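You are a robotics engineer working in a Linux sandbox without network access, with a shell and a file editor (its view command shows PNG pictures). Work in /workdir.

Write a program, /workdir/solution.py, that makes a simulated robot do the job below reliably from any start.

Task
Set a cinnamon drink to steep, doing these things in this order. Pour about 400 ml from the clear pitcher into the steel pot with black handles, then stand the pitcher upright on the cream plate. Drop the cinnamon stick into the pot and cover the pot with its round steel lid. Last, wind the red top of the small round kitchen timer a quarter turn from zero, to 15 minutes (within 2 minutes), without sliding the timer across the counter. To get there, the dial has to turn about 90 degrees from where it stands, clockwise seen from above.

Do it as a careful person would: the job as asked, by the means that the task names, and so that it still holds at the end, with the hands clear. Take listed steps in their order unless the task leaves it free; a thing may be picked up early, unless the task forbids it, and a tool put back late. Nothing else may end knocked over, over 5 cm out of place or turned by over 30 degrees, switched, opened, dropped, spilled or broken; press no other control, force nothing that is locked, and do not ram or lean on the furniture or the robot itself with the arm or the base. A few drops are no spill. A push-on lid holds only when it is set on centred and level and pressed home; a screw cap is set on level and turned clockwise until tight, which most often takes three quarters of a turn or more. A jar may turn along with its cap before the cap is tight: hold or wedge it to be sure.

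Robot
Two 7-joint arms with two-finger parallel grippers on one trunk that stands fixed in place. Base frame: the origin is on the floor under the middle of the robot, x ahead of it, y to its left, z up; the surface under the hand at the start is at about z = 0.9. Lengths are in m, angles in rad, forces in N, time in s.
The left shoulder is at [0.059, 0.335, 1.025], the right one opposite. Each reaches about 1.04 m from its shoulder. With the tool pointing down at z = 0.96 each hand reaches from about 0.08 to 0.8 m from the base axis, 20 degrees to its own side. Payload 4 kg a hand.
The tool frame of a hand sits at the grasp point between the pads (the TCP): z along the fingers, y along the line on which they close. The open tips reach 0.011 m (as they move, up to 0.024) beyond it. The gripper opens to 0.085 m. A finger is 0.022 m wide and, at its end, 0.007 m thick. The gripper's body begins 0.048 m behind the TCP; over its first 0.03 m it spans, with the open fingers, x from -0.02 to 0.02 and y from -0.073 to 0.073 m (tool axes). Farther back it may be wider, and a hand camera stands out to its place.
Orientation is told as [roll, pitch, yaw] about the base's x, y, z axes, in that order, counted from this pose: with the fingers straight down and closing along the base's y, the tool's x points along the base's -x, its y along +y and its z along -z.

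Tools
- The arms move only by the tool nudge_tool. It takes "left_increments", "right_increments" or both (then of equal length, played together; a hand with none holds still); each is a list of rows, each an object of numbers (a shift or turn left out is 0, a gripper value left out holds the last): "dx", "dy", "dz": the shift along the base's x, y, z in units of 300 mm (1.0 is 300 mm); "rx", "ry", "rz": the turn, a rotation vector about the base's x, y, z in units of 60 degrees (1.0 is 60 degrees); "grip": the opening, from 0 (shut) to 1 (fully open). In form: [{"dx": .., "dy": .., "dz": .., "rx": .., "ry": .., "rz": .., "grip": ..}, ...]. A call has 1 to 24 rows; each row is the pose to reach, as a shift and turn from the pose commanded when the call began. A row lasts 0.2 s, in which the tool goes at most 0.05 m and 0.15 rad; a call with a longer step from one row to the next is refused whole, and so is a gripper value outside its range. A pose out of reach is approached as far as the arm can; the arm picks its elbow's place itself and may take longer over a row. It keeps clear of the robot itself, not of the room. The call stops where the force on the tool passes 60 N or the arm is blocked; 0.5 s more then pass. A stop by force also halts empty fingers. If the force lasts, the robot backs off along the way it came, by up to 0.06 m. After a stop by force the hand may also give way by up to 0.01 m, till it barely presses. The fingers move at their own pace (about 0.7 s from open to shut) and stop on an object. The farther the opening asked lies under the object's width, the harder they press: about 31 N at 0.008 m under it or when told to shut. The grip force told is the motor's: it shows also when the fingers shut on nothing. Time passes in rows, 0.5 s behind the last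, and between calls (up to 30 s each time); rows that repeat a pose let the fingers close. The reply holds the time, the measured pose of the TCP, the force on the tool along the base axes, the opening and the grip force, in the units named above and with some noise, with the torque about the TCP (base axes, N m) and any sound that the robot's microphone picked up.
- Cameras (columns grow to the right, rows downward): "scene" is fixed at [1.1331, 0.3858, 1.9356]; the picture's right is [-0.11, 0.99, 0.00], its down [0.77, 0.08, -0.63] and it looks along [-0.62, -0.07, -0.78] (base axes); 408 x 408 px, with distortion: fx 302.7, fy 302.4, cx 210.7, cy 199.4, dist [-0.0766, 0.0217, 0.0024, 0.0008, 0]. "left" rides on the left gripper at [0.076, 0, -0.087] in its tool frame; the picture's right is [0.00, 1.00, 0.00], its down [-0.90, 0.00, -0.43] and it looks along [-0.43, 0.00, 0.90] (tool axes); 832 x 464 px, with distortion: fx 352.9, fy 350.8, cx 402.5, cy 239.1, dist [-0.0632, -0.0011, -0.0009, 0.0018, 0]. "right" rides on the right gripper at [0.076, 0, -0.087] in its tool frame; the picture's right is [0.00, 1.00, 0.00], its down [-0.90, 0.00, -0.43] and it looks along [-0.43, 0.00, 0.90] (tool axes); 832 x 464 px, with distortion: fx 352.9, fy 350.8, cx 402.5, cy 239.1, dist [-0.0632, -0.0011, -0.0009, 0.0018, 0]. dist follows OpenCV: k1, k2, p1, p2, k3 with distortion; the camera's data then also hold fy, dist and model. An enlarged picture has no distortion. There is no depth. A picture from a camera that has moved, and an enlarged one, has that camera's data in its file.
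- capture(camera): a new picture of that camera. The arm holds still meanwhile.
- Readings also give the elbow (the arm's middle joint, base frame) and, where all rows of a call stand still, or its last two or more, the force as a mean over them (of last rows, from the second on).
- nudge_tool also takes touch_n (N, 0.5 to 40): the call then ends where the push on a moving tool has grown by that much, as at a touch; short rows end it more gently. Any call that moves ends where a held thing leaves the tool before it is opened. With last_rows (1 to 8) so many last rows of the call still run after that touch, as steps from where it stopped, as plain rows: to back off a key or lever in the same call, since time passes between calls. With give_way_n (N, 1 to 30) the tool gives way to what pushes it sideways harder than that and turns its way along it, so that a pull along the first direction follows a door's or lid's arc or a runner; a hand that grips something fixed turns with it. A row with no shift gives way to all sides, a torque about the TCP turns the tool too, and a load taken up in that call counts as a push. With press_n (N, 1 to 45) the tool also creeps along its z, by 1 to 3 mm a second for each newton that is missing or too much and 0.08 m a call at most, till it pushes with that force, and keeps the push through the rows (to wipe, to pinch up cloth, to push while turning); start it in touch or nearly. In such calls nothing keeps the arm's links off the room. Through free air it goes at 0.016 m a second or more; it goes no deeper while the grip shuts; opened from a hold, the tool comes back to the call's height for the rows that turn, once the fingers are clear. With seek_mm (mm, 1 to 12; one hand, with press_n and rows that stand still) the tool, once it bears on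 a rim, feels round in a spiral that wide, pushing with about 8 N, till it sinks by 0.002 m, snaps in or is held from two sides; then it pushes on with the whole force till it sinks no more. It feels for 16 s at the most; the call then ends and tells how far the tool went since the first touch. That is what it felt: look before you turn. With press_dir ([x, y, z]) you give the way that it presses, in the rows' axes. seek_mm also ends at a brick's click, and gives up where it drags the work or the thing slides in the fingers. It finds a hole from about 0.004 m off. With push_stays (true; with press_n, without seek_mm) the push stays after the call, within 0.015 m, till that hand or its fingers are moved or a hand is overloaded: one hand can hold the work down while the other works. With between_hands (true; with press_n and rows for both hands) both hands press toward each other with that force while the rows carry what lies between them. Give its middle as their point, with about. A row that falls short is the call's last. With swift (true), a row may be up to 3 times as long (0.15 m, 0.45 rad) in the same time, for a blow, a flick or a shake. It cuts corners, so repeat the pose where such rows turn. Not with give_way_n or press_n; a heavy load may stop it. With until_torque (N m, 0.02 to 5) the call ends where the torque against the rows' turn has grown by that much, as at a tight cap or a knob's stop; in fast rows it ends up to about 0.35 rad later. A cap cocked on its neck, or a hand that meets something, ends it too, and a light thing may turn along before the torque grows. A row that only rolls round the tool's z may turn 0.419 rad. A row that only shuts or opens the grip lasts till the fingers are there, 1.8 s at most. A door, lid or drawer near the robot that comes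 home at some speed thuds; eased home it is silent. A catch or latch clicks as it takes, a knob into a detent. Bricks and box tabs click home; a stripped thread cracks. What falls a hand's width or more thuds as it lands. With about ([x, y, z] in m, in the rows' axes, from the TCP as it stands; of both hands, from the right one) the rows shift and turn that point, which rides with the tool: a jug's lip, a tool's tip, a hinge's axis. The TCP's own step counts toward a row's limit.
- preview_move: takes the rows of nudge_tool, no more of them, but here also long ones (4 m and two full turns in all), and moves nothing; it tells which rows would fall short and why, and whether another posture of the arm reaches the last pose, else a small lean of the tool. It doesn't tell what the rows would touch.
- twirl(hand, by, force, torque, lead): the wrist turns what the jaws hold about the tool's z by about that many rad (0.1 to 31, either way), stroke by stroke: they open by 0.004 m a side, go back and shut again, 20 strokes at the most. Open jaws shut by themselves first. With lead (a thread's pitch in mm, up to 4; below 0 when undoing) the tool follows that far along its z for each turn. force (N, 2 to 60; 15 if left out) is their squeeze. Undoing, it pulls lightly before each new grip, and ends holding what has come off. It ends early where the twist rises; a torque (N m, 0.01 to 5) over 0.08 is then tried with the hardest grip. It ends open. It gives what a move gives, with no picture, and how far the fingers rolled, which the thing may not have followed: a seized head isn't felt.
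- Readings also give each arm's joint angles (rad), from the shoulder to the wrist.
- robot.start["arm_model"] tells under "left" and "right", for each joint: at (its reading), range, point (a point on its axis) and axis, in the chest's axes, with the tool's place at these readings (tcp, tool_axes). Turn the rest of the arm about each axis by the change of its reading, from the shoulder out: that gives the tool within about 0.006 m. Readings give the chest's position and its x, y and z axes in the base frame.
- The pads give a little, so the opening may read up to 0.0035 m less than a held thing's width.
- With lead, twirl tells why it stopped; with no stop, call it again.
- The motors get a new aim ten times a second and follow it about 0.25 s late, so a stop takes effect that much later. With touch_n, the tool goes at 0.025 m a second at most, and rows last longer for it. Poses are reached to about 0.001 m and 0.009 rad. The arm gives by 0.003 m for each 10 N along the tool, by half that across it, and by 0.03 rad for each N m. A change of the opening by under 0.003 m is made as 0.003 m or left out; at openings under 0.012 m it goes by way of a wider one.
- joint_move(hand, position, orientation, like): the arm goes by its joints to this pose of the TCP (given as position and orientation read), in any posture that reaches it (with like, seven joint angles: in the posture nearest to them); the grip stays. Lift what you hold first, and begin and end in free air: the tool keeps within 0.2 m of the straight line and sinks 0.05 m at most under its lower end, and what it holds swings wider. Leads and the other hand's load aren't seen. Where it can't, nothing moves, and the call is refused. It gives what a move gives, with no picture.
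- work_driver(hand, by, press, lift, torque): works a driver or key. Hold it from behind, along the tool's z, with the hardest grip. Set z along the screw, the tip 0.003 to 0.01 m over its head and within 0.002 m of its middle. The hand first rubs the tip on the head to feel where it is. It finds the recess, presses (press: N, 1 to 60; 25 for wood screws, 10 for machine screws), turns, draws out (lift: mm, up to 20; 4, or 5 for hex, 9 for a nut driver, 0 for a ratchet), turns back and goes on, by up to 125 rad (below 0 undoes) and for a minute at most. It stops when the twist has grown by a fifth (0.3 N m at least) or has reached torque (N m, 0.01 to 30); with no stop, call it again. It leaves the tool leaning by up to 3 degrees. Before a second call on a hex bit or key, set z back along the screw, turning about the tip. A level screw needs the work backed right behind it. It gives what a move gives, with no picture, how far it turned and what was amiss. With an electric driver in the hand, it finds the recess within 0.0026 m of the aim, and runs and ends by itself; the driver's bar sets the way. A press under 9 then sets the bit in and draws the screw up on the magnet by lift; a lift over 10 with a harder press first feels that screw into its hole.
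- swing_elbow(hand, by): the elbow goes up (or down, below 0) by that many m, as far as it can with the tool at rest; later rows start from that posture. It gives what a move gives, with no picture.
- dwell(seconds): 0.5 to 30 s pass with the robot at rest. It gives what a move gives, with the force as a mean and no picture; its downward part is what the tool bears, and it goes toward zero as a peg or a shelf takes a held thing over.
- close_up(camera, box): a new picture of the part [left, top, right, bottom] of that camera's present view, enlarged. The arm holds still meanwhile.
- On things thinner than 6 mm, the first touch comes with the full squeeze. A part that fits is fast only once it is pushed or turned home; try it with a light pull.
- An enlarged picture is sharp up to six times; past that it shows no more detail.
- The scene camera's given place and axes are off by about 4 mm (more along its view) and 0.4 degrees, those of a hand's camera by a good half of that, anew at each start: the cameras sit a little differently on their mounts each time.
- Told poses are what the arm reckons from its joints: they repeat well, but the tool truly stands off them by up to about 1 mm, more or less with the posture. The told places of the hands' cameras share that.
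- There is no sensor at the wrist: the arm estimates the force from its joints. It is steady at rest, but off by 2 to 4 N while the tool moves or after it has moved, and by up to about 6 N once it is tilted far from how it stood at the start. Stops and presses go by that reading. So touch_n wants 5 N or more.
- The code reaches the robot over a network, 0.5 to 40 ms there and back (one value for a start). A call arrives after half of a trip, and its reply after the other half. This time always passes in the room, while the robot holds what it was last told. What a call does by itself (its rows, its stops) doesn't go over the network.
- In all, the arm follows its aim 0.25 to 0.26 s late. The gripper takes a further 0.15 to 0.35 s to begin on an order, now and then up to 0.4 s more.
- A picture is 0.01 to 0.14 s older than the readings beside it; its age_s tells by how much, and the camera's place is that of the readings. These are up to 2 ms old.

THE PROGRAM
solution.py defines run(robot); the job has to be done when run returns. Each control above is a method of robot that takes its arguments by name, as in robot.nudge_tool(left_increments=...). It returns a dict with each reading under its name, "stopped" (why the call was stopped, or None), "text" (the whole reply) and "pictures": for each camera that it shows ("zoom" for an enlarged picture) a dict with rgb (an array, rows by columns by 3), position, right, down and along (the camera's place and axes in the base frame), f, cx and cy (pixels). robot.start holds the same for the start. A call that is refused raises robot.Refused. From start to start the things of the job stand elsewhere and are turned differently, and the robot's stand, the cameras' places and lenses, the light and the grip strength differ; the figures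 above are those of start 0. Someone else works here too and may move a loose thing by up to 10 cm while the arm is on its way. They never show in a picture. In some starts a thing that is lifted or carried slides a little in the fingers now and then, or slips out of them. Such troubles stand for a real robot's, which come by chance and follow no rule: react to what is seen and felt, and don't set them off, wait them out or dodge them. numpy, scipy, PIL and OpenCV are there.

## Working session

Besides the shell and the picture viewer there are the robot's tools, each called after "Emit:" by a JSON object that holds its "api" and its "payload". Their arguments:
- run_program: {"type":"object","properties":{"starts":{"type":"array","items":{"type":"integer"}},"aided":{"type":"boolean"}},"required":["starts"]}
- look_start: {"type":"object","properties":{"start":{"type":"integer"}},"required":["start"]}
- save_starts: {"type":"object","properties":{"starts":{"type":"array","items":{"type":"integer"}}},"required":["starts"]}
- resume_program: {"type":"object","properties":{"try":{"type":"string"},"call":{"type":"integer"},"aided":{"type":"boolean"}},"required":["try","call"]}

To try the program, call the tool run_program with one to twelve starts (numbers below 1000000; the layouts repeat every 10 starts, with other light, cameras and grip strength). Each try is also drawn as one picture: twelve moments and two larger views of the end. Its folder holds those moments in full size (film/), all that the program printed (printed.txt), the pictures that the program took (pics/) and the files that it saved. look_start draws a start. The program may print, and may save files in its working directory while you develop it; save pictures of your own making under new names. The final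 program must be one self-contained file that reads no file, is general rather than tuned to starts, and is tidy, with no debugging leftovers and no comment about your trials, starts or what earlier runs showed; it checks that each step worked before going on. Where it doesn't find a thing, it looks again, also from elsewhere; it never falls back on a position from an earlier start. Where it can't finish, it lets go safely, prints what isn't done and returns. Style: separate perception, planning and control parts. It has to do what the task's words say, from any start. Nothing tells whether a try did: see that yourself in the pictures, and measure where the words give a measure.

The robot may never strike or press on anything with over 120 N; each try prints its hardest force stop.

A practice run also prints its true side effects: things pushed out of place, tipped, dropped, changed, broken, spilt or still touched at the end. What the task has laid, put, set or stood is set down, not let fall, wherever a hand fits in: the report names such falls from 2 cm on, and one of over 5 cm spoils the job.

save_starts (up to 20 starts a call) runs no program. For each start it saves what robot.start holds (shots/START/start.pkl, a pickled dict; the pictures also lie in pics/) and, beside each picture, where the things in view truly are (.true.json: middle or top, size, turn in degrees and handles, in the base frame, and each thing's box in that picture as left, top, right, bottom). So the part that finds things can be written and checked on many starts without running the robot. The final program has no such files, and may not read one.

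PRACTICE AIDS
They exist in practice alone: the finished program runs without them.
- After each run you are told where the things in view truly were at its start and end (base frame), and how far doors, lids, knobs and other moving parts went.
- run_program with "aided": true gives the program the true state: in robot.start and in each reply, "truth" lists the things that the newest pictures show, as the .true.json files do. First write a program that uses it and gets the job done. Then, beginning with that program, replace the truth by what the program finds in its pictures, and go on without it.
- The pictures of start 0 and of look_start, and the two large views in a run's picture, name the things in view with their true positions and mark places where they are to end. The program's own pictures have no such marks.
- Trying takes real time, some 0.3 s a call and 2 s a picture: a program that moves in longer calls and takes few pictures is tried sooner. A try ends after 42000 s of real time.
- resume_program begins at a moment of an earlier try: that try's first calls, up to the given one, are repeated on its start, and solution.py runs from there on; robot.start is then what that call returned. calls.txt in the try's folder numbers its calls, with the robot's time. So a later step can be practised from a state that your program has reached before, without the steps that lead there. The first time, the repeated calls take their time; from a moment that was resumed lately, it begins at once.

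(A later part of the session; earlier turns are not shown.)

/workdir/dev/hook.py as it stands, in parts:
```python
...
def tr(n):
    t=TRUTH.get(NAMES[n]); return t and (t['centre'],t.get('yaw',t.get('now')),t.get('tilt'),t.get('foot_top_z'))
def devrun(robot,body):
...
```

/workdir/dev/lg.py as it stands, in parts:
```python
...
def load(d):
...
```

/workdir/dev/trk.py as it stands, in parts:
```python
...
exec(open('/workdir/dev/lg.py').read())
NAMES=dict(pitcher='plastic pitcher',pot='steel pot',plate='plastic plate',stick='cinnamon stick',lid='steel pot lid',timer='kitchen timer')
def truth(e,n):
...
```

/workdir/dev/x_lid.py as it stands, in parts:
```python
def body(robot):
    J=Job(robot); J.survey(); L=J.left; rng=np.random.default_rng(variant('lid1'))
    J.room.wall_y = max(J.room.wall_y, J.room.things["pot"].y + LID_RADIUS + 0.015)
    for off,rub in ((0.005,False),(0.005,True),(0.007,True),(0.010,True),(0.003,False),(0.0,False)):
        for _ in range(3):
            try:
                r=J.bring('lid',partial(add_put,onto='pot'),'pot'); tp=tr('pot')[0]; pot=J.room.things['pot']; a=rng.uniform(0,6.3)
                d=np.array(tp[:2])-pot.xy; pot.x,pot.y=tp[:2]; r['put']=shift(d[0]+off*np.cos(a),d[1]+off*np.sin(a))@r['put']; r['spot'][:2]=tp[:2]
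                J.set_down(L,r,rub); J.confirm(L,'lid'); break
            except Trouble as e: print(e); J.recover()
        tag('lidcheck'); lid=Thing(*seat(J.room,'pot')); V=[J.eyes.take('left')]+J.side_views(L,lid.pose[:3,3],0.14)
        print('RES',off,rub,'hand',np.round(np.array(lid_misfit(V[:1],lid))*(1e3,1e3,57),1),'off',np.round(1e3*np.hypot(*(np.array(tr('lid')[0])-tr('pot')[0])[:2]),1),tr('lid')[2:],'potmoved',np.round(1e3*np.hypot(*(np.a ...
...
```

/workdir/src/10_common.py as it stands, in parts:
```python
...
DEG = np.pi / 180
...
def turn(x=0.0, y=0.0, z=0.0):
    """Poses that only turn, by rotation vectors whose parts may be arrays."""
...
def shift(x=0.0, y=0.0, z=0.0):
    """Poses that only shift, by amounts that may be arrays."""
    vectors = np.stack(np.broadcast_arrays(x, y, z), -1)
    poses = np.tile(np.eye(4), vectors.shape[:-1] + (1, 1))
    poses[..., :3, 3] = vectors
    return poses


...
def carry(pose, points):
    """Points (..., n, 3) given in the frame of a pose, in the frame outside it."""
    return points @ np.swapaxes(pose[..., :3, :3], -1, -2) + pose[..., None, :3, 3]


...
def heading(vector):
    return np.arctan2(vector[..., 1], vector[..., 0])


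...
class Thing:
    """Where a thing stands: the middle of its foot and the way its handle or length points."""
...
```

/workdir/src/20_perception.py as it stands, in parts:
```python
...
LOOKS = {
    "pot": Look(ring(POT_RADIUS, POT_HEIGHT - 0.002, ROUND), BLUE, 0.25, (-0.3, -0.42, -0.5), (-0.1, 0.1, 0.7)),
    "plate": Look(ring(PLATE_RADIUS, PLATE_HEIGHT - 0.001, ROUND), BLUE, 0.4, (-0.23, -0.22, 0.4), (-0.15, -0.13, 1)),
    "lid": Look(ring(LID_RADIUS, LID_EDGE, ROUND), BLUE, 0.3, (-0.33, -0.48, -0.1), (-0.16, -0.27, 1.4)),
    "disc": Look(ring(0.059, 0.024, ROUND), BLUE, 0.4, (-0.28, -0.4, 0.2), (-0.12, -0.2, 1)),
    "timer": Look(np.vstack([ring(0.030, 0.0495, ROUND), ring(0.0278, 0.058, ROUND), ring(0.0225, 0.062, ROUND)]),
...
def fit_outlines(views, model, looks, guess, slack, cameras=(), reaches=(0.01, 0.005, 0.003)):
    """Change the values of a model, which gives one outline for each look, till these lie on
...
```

```bash
cd /workdir; cat src/30_planning.py
```

```text
# ======================================================================================
# Planning
# ======================================================================================

JOINT_MARGIN = 0.06
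CLEARANCE, COMFORT = 0.008, 0.05

# For each load, the arches over which it may go: the least height and the most radius of the
# tool, and the part of the way over which it rises to them.
ARCHES = {None: [(0, 1, 0.15), (1.08, 0.6, 0.15), (1.17, 0.5, 0.15), (1.25, 0.42, 0.15), (1.22, 0.52, 0)],
          "pitcher": [(0, 1, 0.15), (1.16, 0.56, 0.15), (1.22, 0.45, 0.15), (1.24, 0.5, 0)],
          "stick": [(0, 1, 0.15), (1.0, 0.4, 0.15), (1.07, 0.55, 0.15), (1.07, 0.38, 0.15), (1.18, 0.5, 0.15),
                    (1.07, 0.36, 0), (1.18, 0.5, 0)],
          "lid": [(0, 1, 0.15), (1.04, 0.4, 0.15), (1.09, 0.62, 0.15), (1.09, 0.4, 0.15), (1.19, 0.58, 0.15),
                  (1.09, 0.33, 0.05), (1.19, 0.6, 0), (1.24, 0.48, 0)]}

MAST = (0.0, 0.0, 0.0, 0.06, 0.0, 1.7)
MAST_HEAD = (0.02, 0.0, 0.0, 0.13, 1.48, 1.7)

# Balls (x, y, z, radius) that cover the hand, in the tool frame.
HAND_BALLS = np.array([
    [0, 0, 0.008, 0.016], [0, 0.03, -0.02, 0.02], [0, -0.03, -0.02, 0.02],
    [0, 0.048, -0.065, 0.027], [0, -0.048, -0.065, 0.027], [0, 0, -0.075, 0.03],
    [0, 0, -0.125, 0.048], [0, 0, -0.185, 0.05], [0, 0, -0.245, 0.05],
    [0.078, 0, -0.105, 0.035], [0.06, 0, -0.165, 0.04]])


def balls(centres, radius):
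    centres = np.reshape(centres, (-1, 3))
    return np.column_stack([centres, np.full(len(centres), radius)])


# Balls that cover each thing that is carried, in its own frame.
LOAD_BALLS = {
    "pitcher": np.vstack([
        *(balls([0, 0, height], pitcher_radius(height)) for height in (0.052, 0.083, 0.114, 0.145)),
        balls(ring(0.036, 0.015, all_round(8)), 0.017), balls(ring(0.040, 0.184, all_round(8)), 0.017),
        balls([[PITCHER_HANDLE_REACH, 0, height] for height in (0.06, 0.093, 0.127, 0.16)], 0.014)]),
    "lid": np.vstack([balls(ring(0.094, 0.012, all_round(16)), 0.014), balls([0, 0, 0.02], 0.02)]),
    "stick": balls([[along, 0, 0.005] for along in (-0.033, 0, 0.033)], 0.009)}


def solids(name, thing):
    """Upright tubes (x, y, inner radius, outer radius, bottom, top) that cover a thing."""
    def tube(along, inner, outer, bottom, top, across=0.0):
        x, y, _ = carry(thing.pose, np.array([[along, across, 0]]))[0]
        return x, y, inner, outer, thing.z + bottom, thing.z + top

    return {
        "pitcher": [tube(0, 0, PITCHER_RIM_RADIUS, 0, PITCHER_HEIGHT), tube(0.07, 0, 0.024, 0.04, 0.176)],
        "pot": [tube(0, POT_RADIUS - 0.004, POT_RADIUS, 0, POT_HEIGHT)] + [
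            tube(along, 0, 0.024, 0.075, 0.1, across) for along in (-0.123, 0.123) for across in (-0.018, 0.018)],
        "plate": [tube(0, 0, PLATE_RADIUS, 0, PLATE_HEIGHT)],
        "lid": [tube(0, 0, LID_RADIUS, 0, 0.02), tube(0, 0, KNOB_RADIUS, 0, 0.04)],
        "stick": [tube(along, 0, 0.015, 0, STICK_HEIGHT) for along in (-0.027, 0, 0.027)],
        "timer": [tube(0, 0, TIMER_RADIUS, 0, TIMER_HEIGHT)],
        "disc": [tube(0, 0, 0.062, 0, 0.026)],
        "crock": [tube(0, 0, 0.052, 0, 0.17), tube(0, 0, 0.09, 0.17, 0.22), tube(0, 0, 0.125, 0.22, 0.3)],
    }[name]


class Chain:
    """The kinematics of one arm; every method takes many postures at once."""

    def __init__(self, start, side):
        model = start["arm_model"][side]
        chest = shift(*start["chest position"])
        chest[:3, :3] = np.transpose(start["chest axes"])
        self.home = np.array(model["at"])
        self.low, self.high = np.transpose(model["range"])
        self.points = carry(chest, np.array(model["point"]))
        axes = np.array(model["axis"]) @ chest[:3, :3].T
        self.axes = axes / np.linalg.norm(axes, axis=1, keepdims=True)
        self.cross = np.cross(np.eye(3), self.axes[:, None])
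        tool = shift(*model["tcp"])
        tool[:3, :3] = Rotation.from_matrix(np.transpose(model["tool_axes"])).as_matrix()
        self.tool = chest @ tool
        self.shoulder, elbow, wrist = self.points[1::2]
        self.span = np.linalg.norm(elbow - self.shoulder) + np.linalg.norm(wrist - elbow)
        self.hand_length = np.linalg.norm(self.tool[:3, 3] - wrist)

    def forward(self, q):
        """The tool's pose, and a point and the axis of each joint."""
        frame = np.tile(np.eye(4), (len(q), 1, 1))
        points, axes = np.zeros((2, len(q), 7, 3))
        for j, angle in enumerate((q - self.home).T[:, :, None, None]):
            matrix = frame[:, :3, :3]
            points[:, j] = matrix @ self.points[j] + frame[:, :3, 3]
            axes[:, j] = matrix @ self.axes[j]
            cross = self.cross[j]
            matrix = matrix @ (np.eye(3) + np.sin(angle) * cross + (1 - np.cos(angle)) * (cross @ cross))
            frame[:, :3, :3] = matrix
            frame[:, :3, 3] = points[:, j] - matrix @ self.points[j]
        return frame @ self.tool, points, axes

    def follow(self, q, poses, rounds=2):
        """The least change of the joints toward the poses, as the robot's own rows make it."""
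        for _ in range(rounds):
            tool, points, axes = self.forward(q)
            error = np.hstack([poses[..., :3, 3] - tool[:, :3, 3], 0.3 * turn_between(tool, poses)])
            rates = np.concatenate([np.cross(axes, tool[:, None, :3, 3] - points), 0.3 * axes], 2)
            damped = np.swapaxes(rates, 1, 2) @ rates + 1e-4 * np.eye(6)
            step = (rates @ np.linalg.solve(damped, error[..., None]))[..., 0]
            q = q + step * 0.4 / np.abs(step).max(1, keepdims=True).clip(0.4)
        return q, np.linalg.norm(error, axis=1)

    def margin(self, q):
        return np.minimum(q - self.low, self.high - q)

    def easy_posture(self, pose):
        """A posture for the pose with the elbow high and every joint far from its ends."""
        seeds = np.random.default_rng(0).uniform(self.low, self.high, (300, 7))
        q, error = self.follow(seeds, pose, 40)
        q = wrap(q)
        ease = self.margin(q).min(1).clip(max=0.4) + 2 * self.forward(q)[1][:, 3, 2]
        ease -= 0.1 * np.abs(q[:, [2, 4]]).sum(1)
        usable = (error < 1e-3) & (self.margin(q).min(1) > 0)
        return q[np.where(usable, ease, -np.inf).argmax()] if usable.any() else None

    def body(self, q):
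        """Balls that cover the arm and its hand."""
        tool, points, _ = self.forward(q)
        shoulder, elbow, wrist = points[:, 1], points[:, 3], points[:, 5]
        links = [a + (b - a) * part for a, b in ((shoulder, elbow), (elbow, wrist))
                 for part in (0.25, 0.5, 0.75, 1.0)]
        centres = np.concatenate([np.stack(links, 1), carry(tool, HAND_BALLS[:, :3])], 1)
        return centres, np.r_[np.full(len(links), 0.058), HAND_BALLS[:, 3]]

    def to_polar(self, poses):
        """Poses as radius, bearing, height, twist and swing about the shoulder."""
        out = poses[..., :2, 3] - self.shoulder[:2]
        upright = poses @ DOWN
        twist = np.arctan2(upright[..., 1, 0] - upright[..., 0, 1], upright[..., 0, 0] + upright[..., 1, 1])
        swing = rotation_vector(turn(z=-twist) @ upright)
        return np.stack([np.linalg.norm(out, axis=-1), heading(out), poses[..., 2, 3],
                         wrap(twist - heading(out)), swing[..., 0], swing[..., 1]], -1)

    def from_polar(self, polar):
        radius, bearing, height, twist, swing_x, swing_y = np.moveaxis(polar, -1, 0)
        place = shift(self.shoulder[0] + radius * np.cos(bearing),
                      self.shoulder[1] + radius * np.sin(bearing), height)
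        return place @ turn(z=twist + bearing) @ turn(swing_x, swing_y) @ DOWN

    def eased(self, poses, lean):
        """The poses turned about the TCP so that the hand leans back toward its shoulder."""
        bearing = heading(poses[..., :2, 3] - self.shoulder[:2])
        leaning = turn(lean * np.sin(bearing), -lean * np.cos(bearing)) @ poses
        leaning[..., :3, 3] = poses[..., :3, 3]
        return leaning

    @staticmethod
    def extent(a, b):
        """About how far the tool goes and turns between two polar poses."""
        change = b - a
        sweep = np.maximum(a[..., 0], b[..., 0]) * change[..., 1]
        way = np.sqrt(change[..., 0] ** 2 + sweep ** 2 + change[..., 2] ** 2)
        swing = np.linalg.norm(change[..., 4:], axis=-1)
        return way, np.hypot(change[..., 1] + change[..., 3], swing) + 0.2 * swing


class Search:
    """Many routes for one arm, grown leg by leg; those that fail are dropped on the way.

    Each route has a value under each name in `choice`: what was chosen for it by `branch`
    and whatever is stored with `note`.
    """

    def __init__(self, chain, q, pose, room, others):
        self.chain, self.room = chain, room
        self.fixed = [MAST, MAST_HEAD] + [(x, y, 0, r + 0.02, z - r, z + r) for x, y, z, r in others]
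        self.load = None
        self.choice = {"q": q[None], "keys": chain.to_polar(pose)[None, None], "cost": np.zeros(1)}

    def __getitem__(self, name):
        return self.choice[name]

    def __len__(self):
        return len(self["cost"])

    def note(self, **values):
        self.choice.update(values)

    def select(self, rows):
        self.choice = {name: values[rows] for name, values in self.choice.items()}

    def branch(self, **options):
        for name, values in options.items():
            count = len(self)
            self.select(np.repeat(np.arange(count), len(values)))
            self.choice[name] = np.array(values)[np.tile(np.arange(len(values)), count)]

    def charge(self, cost):
        self.choice["cost"] = self["cost"] + cost

    def hold(self, name, grip):
        """From here on the hand carries a thing; grip is the tool's pose in its frame."""
        self.load = name
        self.note(grip=np.broadcast_to(grip, (len(self), 4, 4)))

    def mark(self, name):
        """Remember under a name how many key poses the routes have so far."""
        self.note(**{name: np.full(len(self), self["keys"].shape[1])})

    def rule_out(self, poses, touching=()):
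        """Drop the routes for which these poses are plainly too far or not free."""
        wrist = carry(poses, np.array([[0, 0, -self.chain.hand_length]]))[:, 0]
        slack = self.chain.span - np.linalg.norm(wrist - self.chain.shoulder, axis=1)
        room = self._clearance(carry(poses, HAND_BALLS[:, :3]), HAND_BALLS[:, 3], poses, touching)
        self.charge(0.5 * (1 - slack / 0.05).clip(0) + 0.3 * (1 - room / COMFORT).clip(0))
        self.select((slack > 0) & (room > CLEARANCE))

    def go(self, poses, touching=(), comfort=COMFORT):
        """One short leg to these poses; the things named in `touching` are no obstacles on it."""
        if len(self):
            self.note(goal=self.chain.to_polar(np.broadcast_to(poses, (len(self), 4, 4))))
            self.select(np.abs(self["goal"][:, 3] - self["keys"][:, -1, 3]) < np.pi)
            self._leg(self["goal"], touching, comfort)

    def travel(self, poses):
        """Legs to these poses, over the best of some arches."""
        if not len(self):
            return
        self.note(goal=self.chain.to_polar(np.broadcast_to(poses, (len(self), 4, 4))),
                  origin=self["keys"][:, -1], parent=np.arange(len(self)))
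        self.branch(arch=ARCHES[self.load])
        if self.load:
            self.charge(3 * (self["arch"][:, 0] - self["goal"][:, 2]).clip(0))
        for near, far in (("origin", "goal"), ("goal", "origin")):
            via = self[near] + self["arch"][:, 2:] * (self[far] - self[near])
            via[:, 2] = np.maximum(via[:, 2], self["arch"][:, 0])
            via[:, 0] = np.minimum(via[:, 0], self["arch"][:, 1])
            self._leg(via)
        self._leg(self["goal"])
        self.select(np.argsort(self["cost"]))
        self.select(np.unique(self["parent"], return_index=True)[1])

    def in_batches(self, add, size=48):
        """Let `add` go on with the cheapest routes, and with dearer ones only if those all fail."""
        self.select(np.argsort(self["cost"]))
        choice, load, count, first = self.choice, self.load, len(self), 0
        while first < count:
            self.choice, self.load = choice, load
            self.select(slice(first, first + size))
            add(self)
            if len(self):
                return
            first, size = first + size, 2 * size

    def best(self):
        """The values of the cheapest route, or None."""
        if len(self):
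            row = self["cost"].argmin()
            return {name: values[row] for name, values in self.choice.items()}
        return None

    def _leg(self, goal, touching=(), comfort=COMFORT):
        if not len(self):
            return
        least = CLEARANCE
        if self["keys"].shape[1] == 1:
            tool = self.chain.from_polar(self["keys"][:, 0])
            least = min(least, self._clearance(*self.chain.body(self["q"]), tool, touching).min() - 0.002)
        self.note(keys=np.concatenate([self["keys"], goal[:, None]], 1), worry=np.zeros(len(self)))
        way, angle = self.chain.extent(self["keys"][:, -2], goal)
        steps = int(max(way.max() / 0.035, angle.max() / 0.2)) + 1
        for part in np.arange(1, steps + 1) / steps:
            start, end = self["keys"][:, -2], self["keys"][:, -1]
            poses = self.chain.from_polar(start + part * (end - start))
            q, error = self.chain.follow(self["q"], poses, 3)
            room = self._clearance(*self.chain.body(q), poses, touching)
            margin = self.chain.margin(q)
            worry = (2 * (1 - room / comfort).clip(0) ** 2 + 3 * (1 - margin.min(1) / 0.4).clip(0) ** 2
                     + 2 * (1 - margin[:, 3] / 0.6).clip(0) ** 2 + (1 - np.abs(q[:, 5]) / 0.4).clip(0))
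            self.charge(0.08 * np.linalg.norm(q - self["q"], axis=1))
            self.note(q=q, worry=np.maximum(self["worry"], worry))
            self.select((error < 2e-3) & (margin.min(1) > JOINT_MARGIN) & (room > least))
            if not len(self):
                return
        self.charge(0.5 * self["worry"])

    def _clearance(self, centres, radii, poses, touching):
        tubes = self.fixed + [tube for name, thing in self.room.things.items()
                              if name != self.load and name not in touching for tube in solids(name, thing)]
        if self.load:
            load = LOAD_BALLS[self.load]
            centres = np.concatenate([centres, carry(poses @ inverse(self["grip"]), load[:, :3])], 1)
            radii = np.r_[radii, load[:, 3]]
        gap = self.room.wall_y - centres[..., 1]
        if "counter" not in touching:
            gap = np.minimum(gap, centres[..., 2] - COUNTER_Z)
        x, y, z = np.moveaxis(centres.astype(np.float32), -1, 0)
        for tube_x, tube_y, inner, outer, bottom, top in np.array(tubes, np.float32):
            out = np.hypot(x - tube_x, y - tube_y)
            beside = np.maximum(out - outer, inner - out).clip(0)
            gap = np.minimum(gap, np.hypot(beside, np.maximum(z - top, bottom - z).clip(0)))
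        return (gap - radii).min(1, initial=np.inf)
```

```bash
cd /workdir; ls runs | tail -20; cut -c1-220 runs/020_start9/log.txt | head -70
```

```text
018_start1
018_start10
018_start2
018_start4
018_start5
018_start6
018_start8
019_start1
019_start10
019_start17
019_start2
019_start4
019_start5
019_start6
019_start8
019_start9
020_start10
020_start2
020_start8
020_start9
  17.7-  59.0 look_around  
   0.0-  59.0 survey  level 0.1193 wall 0.953 spots 256 pot(0.5242 0.8411 0.900 y192) plate(0.6062 0.3109 0.900 y-0) lid(0.6714 0.0501 0.900 y-0) disc(0.8184 0.5371 0.900 y-0) timer(0.3497 0.0157 0.900 y0) stick(0.3947 0
  76.1-  76.1 confirm left lid True (0.6700 0.0504 0.900 y-0) views13 true ([0.672, 0.05, 0.919], 65.0, 0, [0.9, 0.939])
  76.1-  78.9 feel  touched False z-end -0.0007 F [-1.  -1.5  0. ] op 0.0505
  59.0-  80.2 close_on left lid True op 0.0277 gf 24.5 lean 20 ar 320 cost 2.24
  91.6-  91.6 confirm left pot True (0.5242 0.8411 0.900 y192) views18 true ([0.525, 0.843, 0.954], 11.0, 0, [0.9, 1.008])
  59.0-  91.6 bring lid pot cost 1.61 zmax 1.10 ease 0
   !! nudge_tool stopped in row 19 (left hand): the force on the tool changed by as much as was asked; the commanded pose now lies on the row's line, as far along as the tool got []
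  91.6-  96.2 feel  touched True z-end 0.0171 F [-0.6  1.3 -0.2] op 0.0277
  91.6-  98.5 set_down left 
  98.5-  98.5 confirm left lid True (0.5224 0.8401 1.003 y80) views19 true ([0.523, 0.841, 1.025], 144.0, 2, [1.002, 1.049])
RES 0.005 False hand [3.7 1.9 2. ] off 2.8 (2, [1.002, 1.049]) potmoved 0.0
 103.3- 103.3 confirm left lid True (0.5225 0.8401 1.003 y80) views25 true ([0.523, 0.841, 1.025], 144.0, 2, [1.002, 1.049])
 103.3- 106.3 feel  touched False z-end -0.0001 F [-1.5  1.4 -0.2] op 0.0509
  98.5- 108.1 close_on left lid True op 0.0277 gf 25.1 lean 20 ar 320 cost 2.64
   !! nudge_tool stopped in row 6 (left hand): the held thing left the tool; the commanded pose is now the measured one []
the left arm stopped: stopped in row 6 (left hand): the held thing left the tool; the commanded pose is now the measured one
 109.7- 113.4 recover  
 113.4- 113.4 confirm left lid True (0.5231 0.8403 1.003 y80) views26 true ([0.523, 0.841, 1.025], 144.0, 2, [1.002, 1.049])
 116.0- 116.0 confirm left lid True (0.5231 0.8402 1.003 y80) views27 true ([0.523, 0.841, 1.025], 144.0, 2, [1.002, 1.049])
 116.0- 118.9 feel  touched False z-end -0.0006 F [-1.6 -0.9 -0.4] op 0.0502
 113.4- 120.7 close_on left lid True op 0.0277 gf 24.8 lean 20 ar 320 cost 2.61
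 129.0- 129.0 confirm left pot True (0.5250 0.8430 0.900 y192) views32 true ([0.525, 0.842, 0.954], 11.0, 0, [0.9, 1.008])
 113.4- 129.0 bring lid pot cost 1.88 zmax 1.10 ease 0
   !! nudge_tool stopped in row 21 (left hand): the force on the tool changed by as much as was asked; the commanded pose now lies on the row's line, as far along as the tool got []
 129.0- 133.9 feel  touched True z-end 0.0147 F [-0.5  0.9 -0.9] op 0.0277
 133.9- 138.4 press_and_circle  [0.5248 0.845  1.0496] lid [0.5262 0.8462 1.0019] F [ 0.5 -0.3  2.7] op 0.0277
 129.0- 141.9 set_down left 
 141.9- 141.9 confirm left lid True (0.5282 0.8484 1.003 y80) views33 true ([0.527, 0.848, 1.025], 143.0, 1, [1.002, 1.048])
RES 0.005 True hand [6.  1.6 1. ] off 3.0 (1, [1.002, 1.048]) potmoved 3.6
there is no way to take the lid
 146.8- 146.8 recover  
there is no way to take the lid
 146.8- 146.8 recover  
there is no way to take the lid
 146.8- 146.8 recover  
RES 0.007 True hand [1.7 2.4 3.3] off 3.0 (1, [1.002, 1.048]) potmoved 3.6
there is no way to take the lid
 146.8- 146.8 recover  
there is no way to take the lid
 146.8- 146.8 recover  
there is no way to take the lid
 146.8- 146.8 recover  
RES 0.01 True hand [1.5 3.  3.3] off 3.0 (1, [1.002, 1.048]) potmoved 3.6
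there is no way to take the lid
 146.8- 146.8 recover  
there is no way to take the lid
 146.8- 146.8 recover  
there is no way to take the lid
 146.8- 146.8 recover  
RES 0.003 False hand [1.5 2.9 3.3] off 3.0 (1, [1.002, 1.048]) potmoved 3.6
there is no way to take the lid
 146.8- 146.8 recover  
there is no way to take the lid
 146.8- 146.8 recover  
there is no way to take the lid
 146.8- 146.8 recover  
RES 0.0 False hand [1.5 2.9 3.3] off 3.0 (1, [1.002, 1.048]) potmoved 3.6
```

```bash
cd /workdir; grep -h "RES\|feel.*touched True\|press_and" runs/020_*/log.txt | cut -c1-200; cut -c1-200 runs/020_start10/log.txt | tail -30
```

```text
  93.7-  98.3 feel  touched True z-end 0.0177 F [ 1.3 -0.3  1. ] op 0.0275
RES 0.005 False hand [6.5 3.9 1.8] off 6.7 (2, [1.002, 1.051]) potmoved 0.0
 188.9- 194.0 feel  touched True z-end 0.0132 F [ 0.5 -1.   0.2] op 0.0272
 194.0- 198.5 press_and_circle  [0.5638 0.7335 1.0464] lid [0.5651 0.7344 0.9987] F [ 1.1 -0.2  3.1] op 0.0272
RES 0.005 True hand [4.4 0.3 0.2] off 0.0 (0, [1.003, 1.042]) potmoved 3.6
 213.9- 218.2 feel  touched True z-end 0.0185 F [ 2.3 -1.1  1.3] op 0.0275
 218.2- 222.7 press_and_circle  [0.565  0.7245 1.0524] lid [0.5662 0.7259 1.0047] F [2.2 1.  3.5] op 0.0275
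RES 0.007 True hand [8.3 2.9 1.1] off 1.4 (1, [1.002, 1.048]) potmoved 6.7
 238.0- 242.9 feel  touched True z-end 0.0147 F [0.6 0.4 1.3] op 0.0275
 242.9- 247.4 press_and_circle  [0.5567 0.7209 1.0509] lid [0.558  0.7221 1.0032] F [0.1 1.7 5.5] op 0.0275
RES 0.01 True hand [22.3 16.9 22. ] off 11.2 (3, [0.999, 1.054]) potmoved 1.0
 328.9- 333.9 feel  touched True z-end 0.0133 F [0.9 0.3 0.6] op 0.0275
RES 0.003 False hand [6.4 3.6 0.8] off 5.8 (2, [1.002, 1.05]) potmoved 0.0
 348.7- 353.9 feel  touched True z-end 0.0107 F [0.  0.7 1. ] op 0.0275
RES 0.0 False hand [3.3 0.5 0.1] off 1.4 (0, [1.003, 1.042]) potmoved 1.4
  98.1- 102.5 feel  touched True z-end 0.0170 F [ 1.9 -1.5  1.1] op 0.0277
RES 0.005 False hand [5.  2.8 1.7] off 4.0 (2, [1.002, 1.049]) potmoved 0.0
 120.2- 125.0 feel  touched True z-end 0.0150 F [-0.9  0.2 -0.8] op 0.0277
 125.0- 129.6 press_and_circle  [0.4762 0.6484 1.0485] lid [0.4736 0.6507 1.001 ] F [0.8 0.3 3.9] op 0.0277
RES 0.005 True hand [5.6 2.7 1.6] off 1.4 (1, [1.002, 1.048]) potmoved 5.0
 143.2- 148.1 feel  touched True z-end 0.0160 F [-0.8 -0.1 -0.6] op 0.0277
 148.1- 152.7 press_and_circle  [0.4822 0.6528 1.0491] lid [0.4804 0.6548 1.0016] F [ 1.7 -2.4  5. ] op 0.0277
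RES 0.007 True hand [7.3 3.2 1.7] off 3.2 (2, [1.002, 1.049]) potmoved 5.0
 165.4- 170.1 feel  touched True z-end 0.0149 F [-1.5 -0.4 -0.2] op 0.0277
 170.1- 174.6 press_and_circle  [0.4909 0.6485 1.0503] lid [0.4884 0.6503 1.0028] F [0.4 1.6 4.6] op 0.0277
RES 0.01 True hand [10.9  4.   3.4] off 14.0 (3, [0.999, 1.054]) potmoved 3.2
 187.8- 192.7 feel  touched True z-end 0.0132 F [ 0.1 -0.2  2.1] op 0.0277
RES 0.003 False hand [5.9 3.7 1.9] off 5.1 (2, [1.003, 1.049]) potmoved 1.0
 204.9- 210.1 feel  touched True z-end 0.0103 F [-1.3 -0.3  1. ] op 0.0277
RES 0.0 False hand [1.2 0.  0.2] off 0.0 (0, [1.003, 1.042]) potmoved 0.0
  96.6- 101.0 feel  touched True z-end 0.0183 F [-2.7 -2.8  1.7] op 0.0275
RES 0.005 False hand [6.7 4.  1.8] off 5.0 (2, [1.002, 1.051]) potmoved 0.0
 121.6- 125.8 feel  touched True z-end 0.0191 F [-2.4 -0.2  2. ] op 0.0275
 125.8- 130.2 press_and_circle  [0.5994 0.7807 1.0513] lid [0.6006 0.7818 1.0036] F [-1.2  1.   4.4] op 0.0275
RES 0.005 True hand [5.7 4.  2.4] off 8.6 (2, [1.002, 1.05]) potmoved 5.1
 151.9- 155.1 feel  touched True z-end 0.0309 F [-4.5  0.  -0.3] op 0.0273
 155.1- 159.6 press_and_circle  [0.6014 0.7689 1.0583] lid [0.6028 0.7696 1.0106] F [-0.8  1.2  1.3] op 0.0275
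RES 0.007 True hand [ 3.7 -0.   0.1] off 1.4 (0, [1.003, 1.042]) potmoved 2.2
 180.1- 184.3 feel  touched True z-end 0.0206 F [-2.8 -3.   3.7] op 0.0275
 184.3- 188.8 press_and_circle  [0.6076 0.7743 1.057 ] lid [0.6087 0.7754 1.0093] F [-3.3 -0.4  2.8] op 0.0275
RES 0.01 True hand [9.7 4.4 3.2] off 12.2 (3, [1.0, 1.053]) potmoved 3.6
 208.4- 213.2 feel  touched True z-end 0.0153 F [-4.  -1.3  1.3] op 0.0273
RES 0.003 False hand [13.2  8.2 11. ] off 7.8 (2, [1.002, 1.051]) potmoved 0.0
 229.3- 234.3 feel  touched True z-end 0.0103 F [-2.4  0.5  1.2] op 0.0275
RES 0.0 False hand [0.9 0.1 0.1] off 1.4 (0, [1.003, 1.042]) potmoved 0.0
  91.6-  96.2 feel  touched True z-end 0.0171 F [-0.6  1.3 -0.2] op 0.0277
RES 0.005 False hand [3.7 1.9 2. ] off 2.8 (2, [1.002, 1.049]) potmoved 0.0
 129.0- 133.9 feel  touched True z-end 0.0147 F [-0.5  0.9 -0.9] op 0.0277
 133.9- 138.4 press_and_circle  [0.5248 0.845  1.0496] lid [0.5262 0.8462 1.0019] F [ 0.5 -0.3  2.7] op 0.0277
RES 0.005 True hand [6.  1.6 1. ] off 3.0 (1, [1.002, 1.048]) potmoved 3.6
RES 0.007 True hand [1.7 2.4 3.3] off 3.0 (1, [1.002, 1.048]) potmoved 3.6
RES 0.01 True hand [1.5 3.  3.3] off 3.0 (1, [1.002, 1.048]) potmoved 3.6
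RES 0.003 False hand [1.5 2.9 3.3] off 3.0 (1, [1.002, 1.048]) potmoved 3.6
RES 0.0 False hand [1.5 2.9 3.3] off 3.0 (1, [1.002, 1.048]) potmoved 3.6
   !! nudge_tool stopped in row 21 (left hand): the force on the tool changed by as much as was asked; the commanded pose now lies on the row's line, as far along as the tool got []
 238.0- 242.9 feel  touched True z-end 0.0147 F [0.6 0.4 1.3] op 0.0275
 242.9- 247.4 press_and_circle  [0.5567 0.7209 1.0509] lid [0.558  0.7221 1.0032] F [0.1 1.7 5.5] op 0.0275
 238.0- 250.5 set_down left 
 250.5- 250.5 confirm left lid False (0.5547 0.7205 1.003 y-0) views78 true ([0.557, 0.721, 1.026], -96.0, 3, [0.999, 1.054])
RES 0.01 True hand [22.3 16.9 22. ] off 11.2 (3, [0.999, 1.054]) potmoved 1.0
 254.4- 291.2 look_around  
 291.2- 316.5 look_around  
 254.4- 316.5 confirm left lid False (0.5543 0.7219 1.003 y-0) views105 true ([0.557, 0.721, 1.026], -96.0, 3, [0.999, 1.054])
 250.5- 316.5 close_on left lid False op 0.0505 gf 0.0 lean 20 ar 40 cost 1.29
 320.2- 320.2 confirm left lid True (0.5549 0.7204 1.003 y-0) views106 true ([0.557, 0.721, 1.026], -96.0, 3, [0.999, 1.054])
 320.2- 323.0 feel  touched False z-end 0.0007 F [ 1.5 -0.1  1.1] op 0.0505
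 316.5- 325.1 close_on left lid True op 0.0275 gf 37.8 lean 20 ar 40 cost 1.29
 328.9- 328.9 confirm left pot True (0.5660 0.7260 0.900 y165) views111 true ([0.567, 0.726, 0.954], 165.0, 0, [0.9, 1.008])
 250.5- 328.9 bring lid pot cost 0.70 zmax 1.10 ease 0
   !! nudge_tool stopped in row 21 (left hand): the force on the tool changed by as much as was asked; the commanded pose now lies on the row's line, as far along as the tool got []
 328.9- 333.9 feel  touched True z-end 0.0133 F [0.9 0.3 0.6] op 0.0275
 328.9- 336.4 set_down left 
 336.4- 336.4 confirm left lid True (0.5737 0.7319 1.003 y-0) views112 true ([0.572, 0.729, 1.026], -96.0, 2, [1.002, 1.05])
RES 0.003 False hand [6.4 3.6 0.8] off 5.8 (2, [1.002, 1.05]) potmoved 0.0
 340.7- 340.7 confirm left lid True (0.5740 0.7309 1.003 y0) views118 true ([0.572, 0.729, 1.026], -96.0, 2, [1.002, 1.05])
 340.7- 343.5 feel  touched False z-end -0.0001 F [0.6 0.4 0.2] op 0.0505
 336.4- 345.3 close_on left lid True op 0.0275 gf 38.0 lean 20 ar 40 cost 1.30
 348.7- 348.7 confirm left pot True (0.5670 0.7260 0.900 y165) views123 true ([0.568, 0.726, 0.954], 164.0, 0, [0.9, 1.008])
 336.4- 348.7 bring lid pot cost 0.71 zmax 1.10 ease 0
   !! nudge_tool stopped in row 22 (left hand): the force on the tool changed by as much as was asked; the commanded pose now lies on the row's line, as far along as the tool got []
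 348.7- 353.9 feel  touched True z-end 0.0107 F [0.  0.7 1. ] op 0.0275
 348.7- 356.6 set_down left 
 356.6- 356.6 confirm left lid True (0.5656 0.7240 1.003 y-0) views124 true ([0.566, 0.724, 1.023], -96.0, 0, [1.003, 1.042])
RES 0.0 False hand [3.3 0.5 0.1] off 1.4 (0, [1.003, 1.042]) potmoved 1.4
```

```bash
cd /workdir; cat dev/lg.py; cat > dev/lidfit.py <<'E'
import sys,glob,os; sys.path.insert(0,'dev')
from lg import *
for d in sorted(glob.glob('runs/02[0-9]_*')+glob.glob('runs/019_*')):
    try: V=load(os.path.basename(d))
    except Exception as e: print(d,e); continue
    for v in V:
        if v.tag!='lidcheck' or v.name!='left': continue
        if V[V.index(v)-1].tag=='lidcheck' and V[V.index(v)-1].name=='left': continue
        T=v.e['truth']; r=v.e['room']; lid=Thing(*r['lid'][:3])
        def model(values): return [carry(shift(*values[:3]) @ lid.pose @ turn(*values[3:]), LOOKS["lid"].outline)]
        fit=fit_outlines([v],model,[LOOKS['lid']],np.zeros(5),[0.02,0.02,0.01,0.1,0.1]); x=fit.values
        off=np.array(T['steel pot']['centre'][:2])-T['steel pot lid']['centre'][:2]
        down=np.array([x[4],-x[3]])
        print(d[5:],'z %.1f tilt %.1f down %4.0f | true tilt %d top %.3f off %.1f dir %4.0f | xy err fit %s flat %s sight %.2f sup %.2f'%(x[2]*1e3,np.hypot(*down)/DEG,heading(down)/DEG,T['steel pot lid']['tilt'],T['steel pot lid']['foot_top_z'][1],1e3*np.hypot(*off),heading(off)/DEG,np.round(1e3*(lid.xy+x[:2]-T['steel pot lid']['centre'][:2]),1),np.round(1e3*(lid.xy-T['steel pot lid']['centre'][:2]),1),fit.sight,fit.support))
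E
python3 dev/lidfit.py
```

```text
exec(open('/workdir/dev/ptest.py').read())
def load(d):
    D=pickle.load(open(glob.glob(f'/workdir/runs/{d}')[0]+'/log.pkl','rb')); st=D['start']
    C={s:Chain(st,s) for s in('left','right')}
    cams=dict(left=Camera((0.002,0.005)),right=Camera((0.002,0.005)),scene=Camera((0.004,0.007)))
    for n,(o,w) in D['log'][-1]['cams'].items(): cams[n].seat(o); cams[n].wood=w
    V=[]
    for e in D['log']:
        v=View(e['pic'],cams[e['cam']]); v.name=e['cam']; v.tag=e['tag']; v.e=e
        for s,(q,P,o) in e['arms'].items():
            if s==e['cam']: v.block_fingers(P,o)
            else:
                c,r=C[s].body(q[None]); v.block_balls(np.c_[c[0],r])
        v.block_balls(e['hiding']); [v.block(h) for h in e.get('hulls',[])]; V.append(v)
    return V,D
def raw(v): return np.ascontiguousarray(np.asarray(v.e['pic']['rgb'])[:,:,::-1]).astype(np.uint8)
def lab(m,t):
    m=m.copy(); cv2.putText(m,str(t),(5,int(m.shape[0]*.06)+8),0,m.shape[0]/700+.2,(0,255,0),2); return mTraceback (most recent call last):
  File "/workdir/dev/lidfit.py", line 7, in <module>
    if v.tag!='lidcheck' or v.name!='left': continue
       ^^^^^
AttributeError: 'list' object has no attribute 'tag'
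```

```bash
cd /workdir; sed -i 's/try: V=load/try: V,_=load/' dev/lidfit.py; python3 dev/lidfit.py
```

```text
019_start1 z -0.1 tilt 0.3 down  -30 | true tilt 0 top 1.042 off 1.0 dir  -90 | xy err fit [-0.2 -1.6] flat [-0.6 -1.6] sight 0.78 sup 0.94
019_start17 z 0.1 tilt 0.3 down   75 | true tilt 0 top 1.042 off 1.0 dir  -90 | xy err fit [-0.8 -0.1] flat [-0.6 -0.3] sight 0.80 sup 0.96
019_start4 z -1.2 tilt 0.1 down  -92 | true tilt 0 top 1.042 off 1.4 dir -135 | xy err fit [ 0.4 -1.4] flat [ 0.2 -2.2] sight 0.61 sup 0.95
019_start6 z -0.1 tilt 0.0 down   66 | true tilt 0 top 1.042 off 1.0 dir  180 | xy err fit [-0.4  0.7] flat [-0.4  0.6] sight 0.69 sup 0.93
019_start8 z -0.4 tilt 0.1 down    4 | true tilt 0 top 1.042 off 1.0 dir  -90 | xy err fit [-0.3 -0.4] flat [-0.8 -0.8] sight 0.80 sup 0.98
019_start9 z -1.2 tilt 0.5 down   83 | true tilt 0 top 1.042 off 1.4 dir -135 | xy err fit [ 0.  -1.6] flat [-0.6 -2.4] sight 0.80 sup 1.00
020_start10 z 3.9 tilt 1.8 down -147 | true tilt 2 top 1.051 off 6.7 dir -153 | xy err fit [-0.3  0.2] flat [2.5 0.1] sight 0.78 sup 0.90
020_start10 z 0.3 tilt 0.1 down   89 | true tilt 0 top 1.042 off 0.0 dir    0 | xy err fit [-1.2  0.3] flat [-1.2  0.3] sight 0.77 sup 0.96
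020_start10 z 2.9 tilt 1.0 down  129 | true tilt 1 top 1.048 off 1.4 dir  135 | xy err fit [-0.8 -0.8] flat [ 0.7 -0.1] sight 0.78 sup 0.98
020_start10 z 4.7 tilt 1.6 down   24 | true tilt 3 top 1.054 off 11.2 dir   27 | xy err fit [-3.3 -1.3] flat [-2.3 -0.5] sight 0.67 sup 0.93
020_start10 z 3.6 tilt 0.8 down -112 | true tilt 2 top 1.050 off 5.8 dir -149 | xy err fit [-0.1  1.3] flat [1.7 2.9] sight 0.80 sup 0.96
020_start10 z 0.5 tilt 0.1 down  -76 | true tilt 0 top 1.042 off 1.4 dir   45 | xy err fit [-0.5 -0.2] flat [-0.4 -0. ] sight 0.78 sup 0.98
020_start2 z 2.8 tilt 1.3 down   11 | true tilt 2 top 1.049 off 4.0 dir    0 | xy err fit [-1.1 -1.4] flat [-1.4  0.3] sight 0.61 sup 0.92
020_start2 z 2.7 tilt 1.6 down  148 | true tilt 1 top 1.048 off 1.4 dir  135 | xy err fit [-0.9 -1.5] flat [-0.1 -1.8] sight 0.78 sup 0.94
020_start2 z 3.2 tilt 1.8 down -134 | true tilt 2 top 1.049 off 3.2 dir -108 | xy err fit [-0.2 -0.4] flat [ 0.6 -0.7] sight 0.77 sup 0.98
020_start2 z 4.0 tilt 3.4 down  174 | true tilt 3 top 1.054 off 14.0 dir  176 | xy err fit [-0.4 -0.4] flat [ 0.4 -1.5] sight 0.81 sup 1.00
020_start2 z 3.6 tilt 1.8 down  -93 | true tilt 2 top 1.049 off 5.1 dir  -79 | xy err fit [-1.9 -0.4] flat [-1.6 -0.9] sight 0.86 sup 0.91
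020_start2 z -0.0 tilt 0.1 down  178 | true tilt 0 top 1.042 off 0.0 dir    0 | xy err fit [-0.8 -0.8] flat [-0.8 -0.8] sight 0.84 sup 0.98
020_start8 z 4.0 tilt 1.7 down  -99 | true tilt 2 top 1.051 off 5.0 dir  -90 | xy err fit [-1.2  1.7] flat [0.8 3.2] sight 0.78 sup 0.94
020_start8 z 4.0 tilt 2.3 down  -61 | true tilt 2 top 1.050 off 8.6 dir  -54 | xy err fit [-0.8  1. ] flat [0.3 3.3] sight 0.77 sup 0.98
020_start8 z -0.0 tilt 0.2 down -172 | true tilt 0 top 1.042 off 1.4 dir   45 | xy err fit [-0.3 -0. ] flat [-0.3 -0. ] sight 0.78 sup 0.98
020_start8 z 4.4 tilt 3.2 down -142 | true tilt 3 top 1.053 off 12.2 dir -145 | xy err fit [0.1 1.4] flat [2.2 4.9] sight 0.78 sup 0.96
020_start8 z 4.0 tilt 1.1 down   44 | true tilt 2 top 1.051 off 7.8 dir   40 | xy err fit [-2.2 -0.6] flat [-0.9 -0.3] sight 0.67 sup 1.00
020_start8 z 0.1 tilt 0.1 down -103 | true tilt 0 top 1.042 off 1.4 dir -135 | xy err fit [-0.6 -0.2] flat [-0.9 -0.3] sight 0.78 sup 0.98
020_start9 z 1.9 tilt 1.6 down   49 | true tilt 2 top 1.049 off 2.8 dir   45 | xy err fit [-0.9 -0.9] flat [-0.6 -0.9] sight 0.69 sup 0.98
020_start9 z 1.5 tilt 0.8 down  -95 | true tilt 1 top 1.048 off 3.0 dir  -90 | xy err fit [ 0.9 -0.4] flat [1.2 0.4] sight 0.78 sup 0.92
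020_start9 z 2.7 tilt 3.3 down -102 | true tilt 1 top 1.048 off 3.0 dir  -90 | xy err fit [-0.8 -4.9] flat [1.2 0.4] sight 1.00 sup 0.72
020_start9 z 2.7 tilt 3.4 down -102 | true tilt 1 top 1.048 off 3.0 dir  -90 | xy err fit [-0.8 -4.8] flat [1.2 0.4] sight 1.00 sup 0.77
020_start9 z 2.0 tilt 3.5 down -101 | true tilt 1 top 1.048 off 3.0 dir  -90 | xy err fit [-0.8 -4.3] flat [1.2 0.4] sight 1.00 sup 0.78
020_start9 z 2.7 tilt 3.1 down -123 | true tilt 1 top 1.048 off 3.0 dir  -90 | xy err fit [-1.6 -3.8] flat [1.2 0.4] sight 1.00 sup 0.61
```

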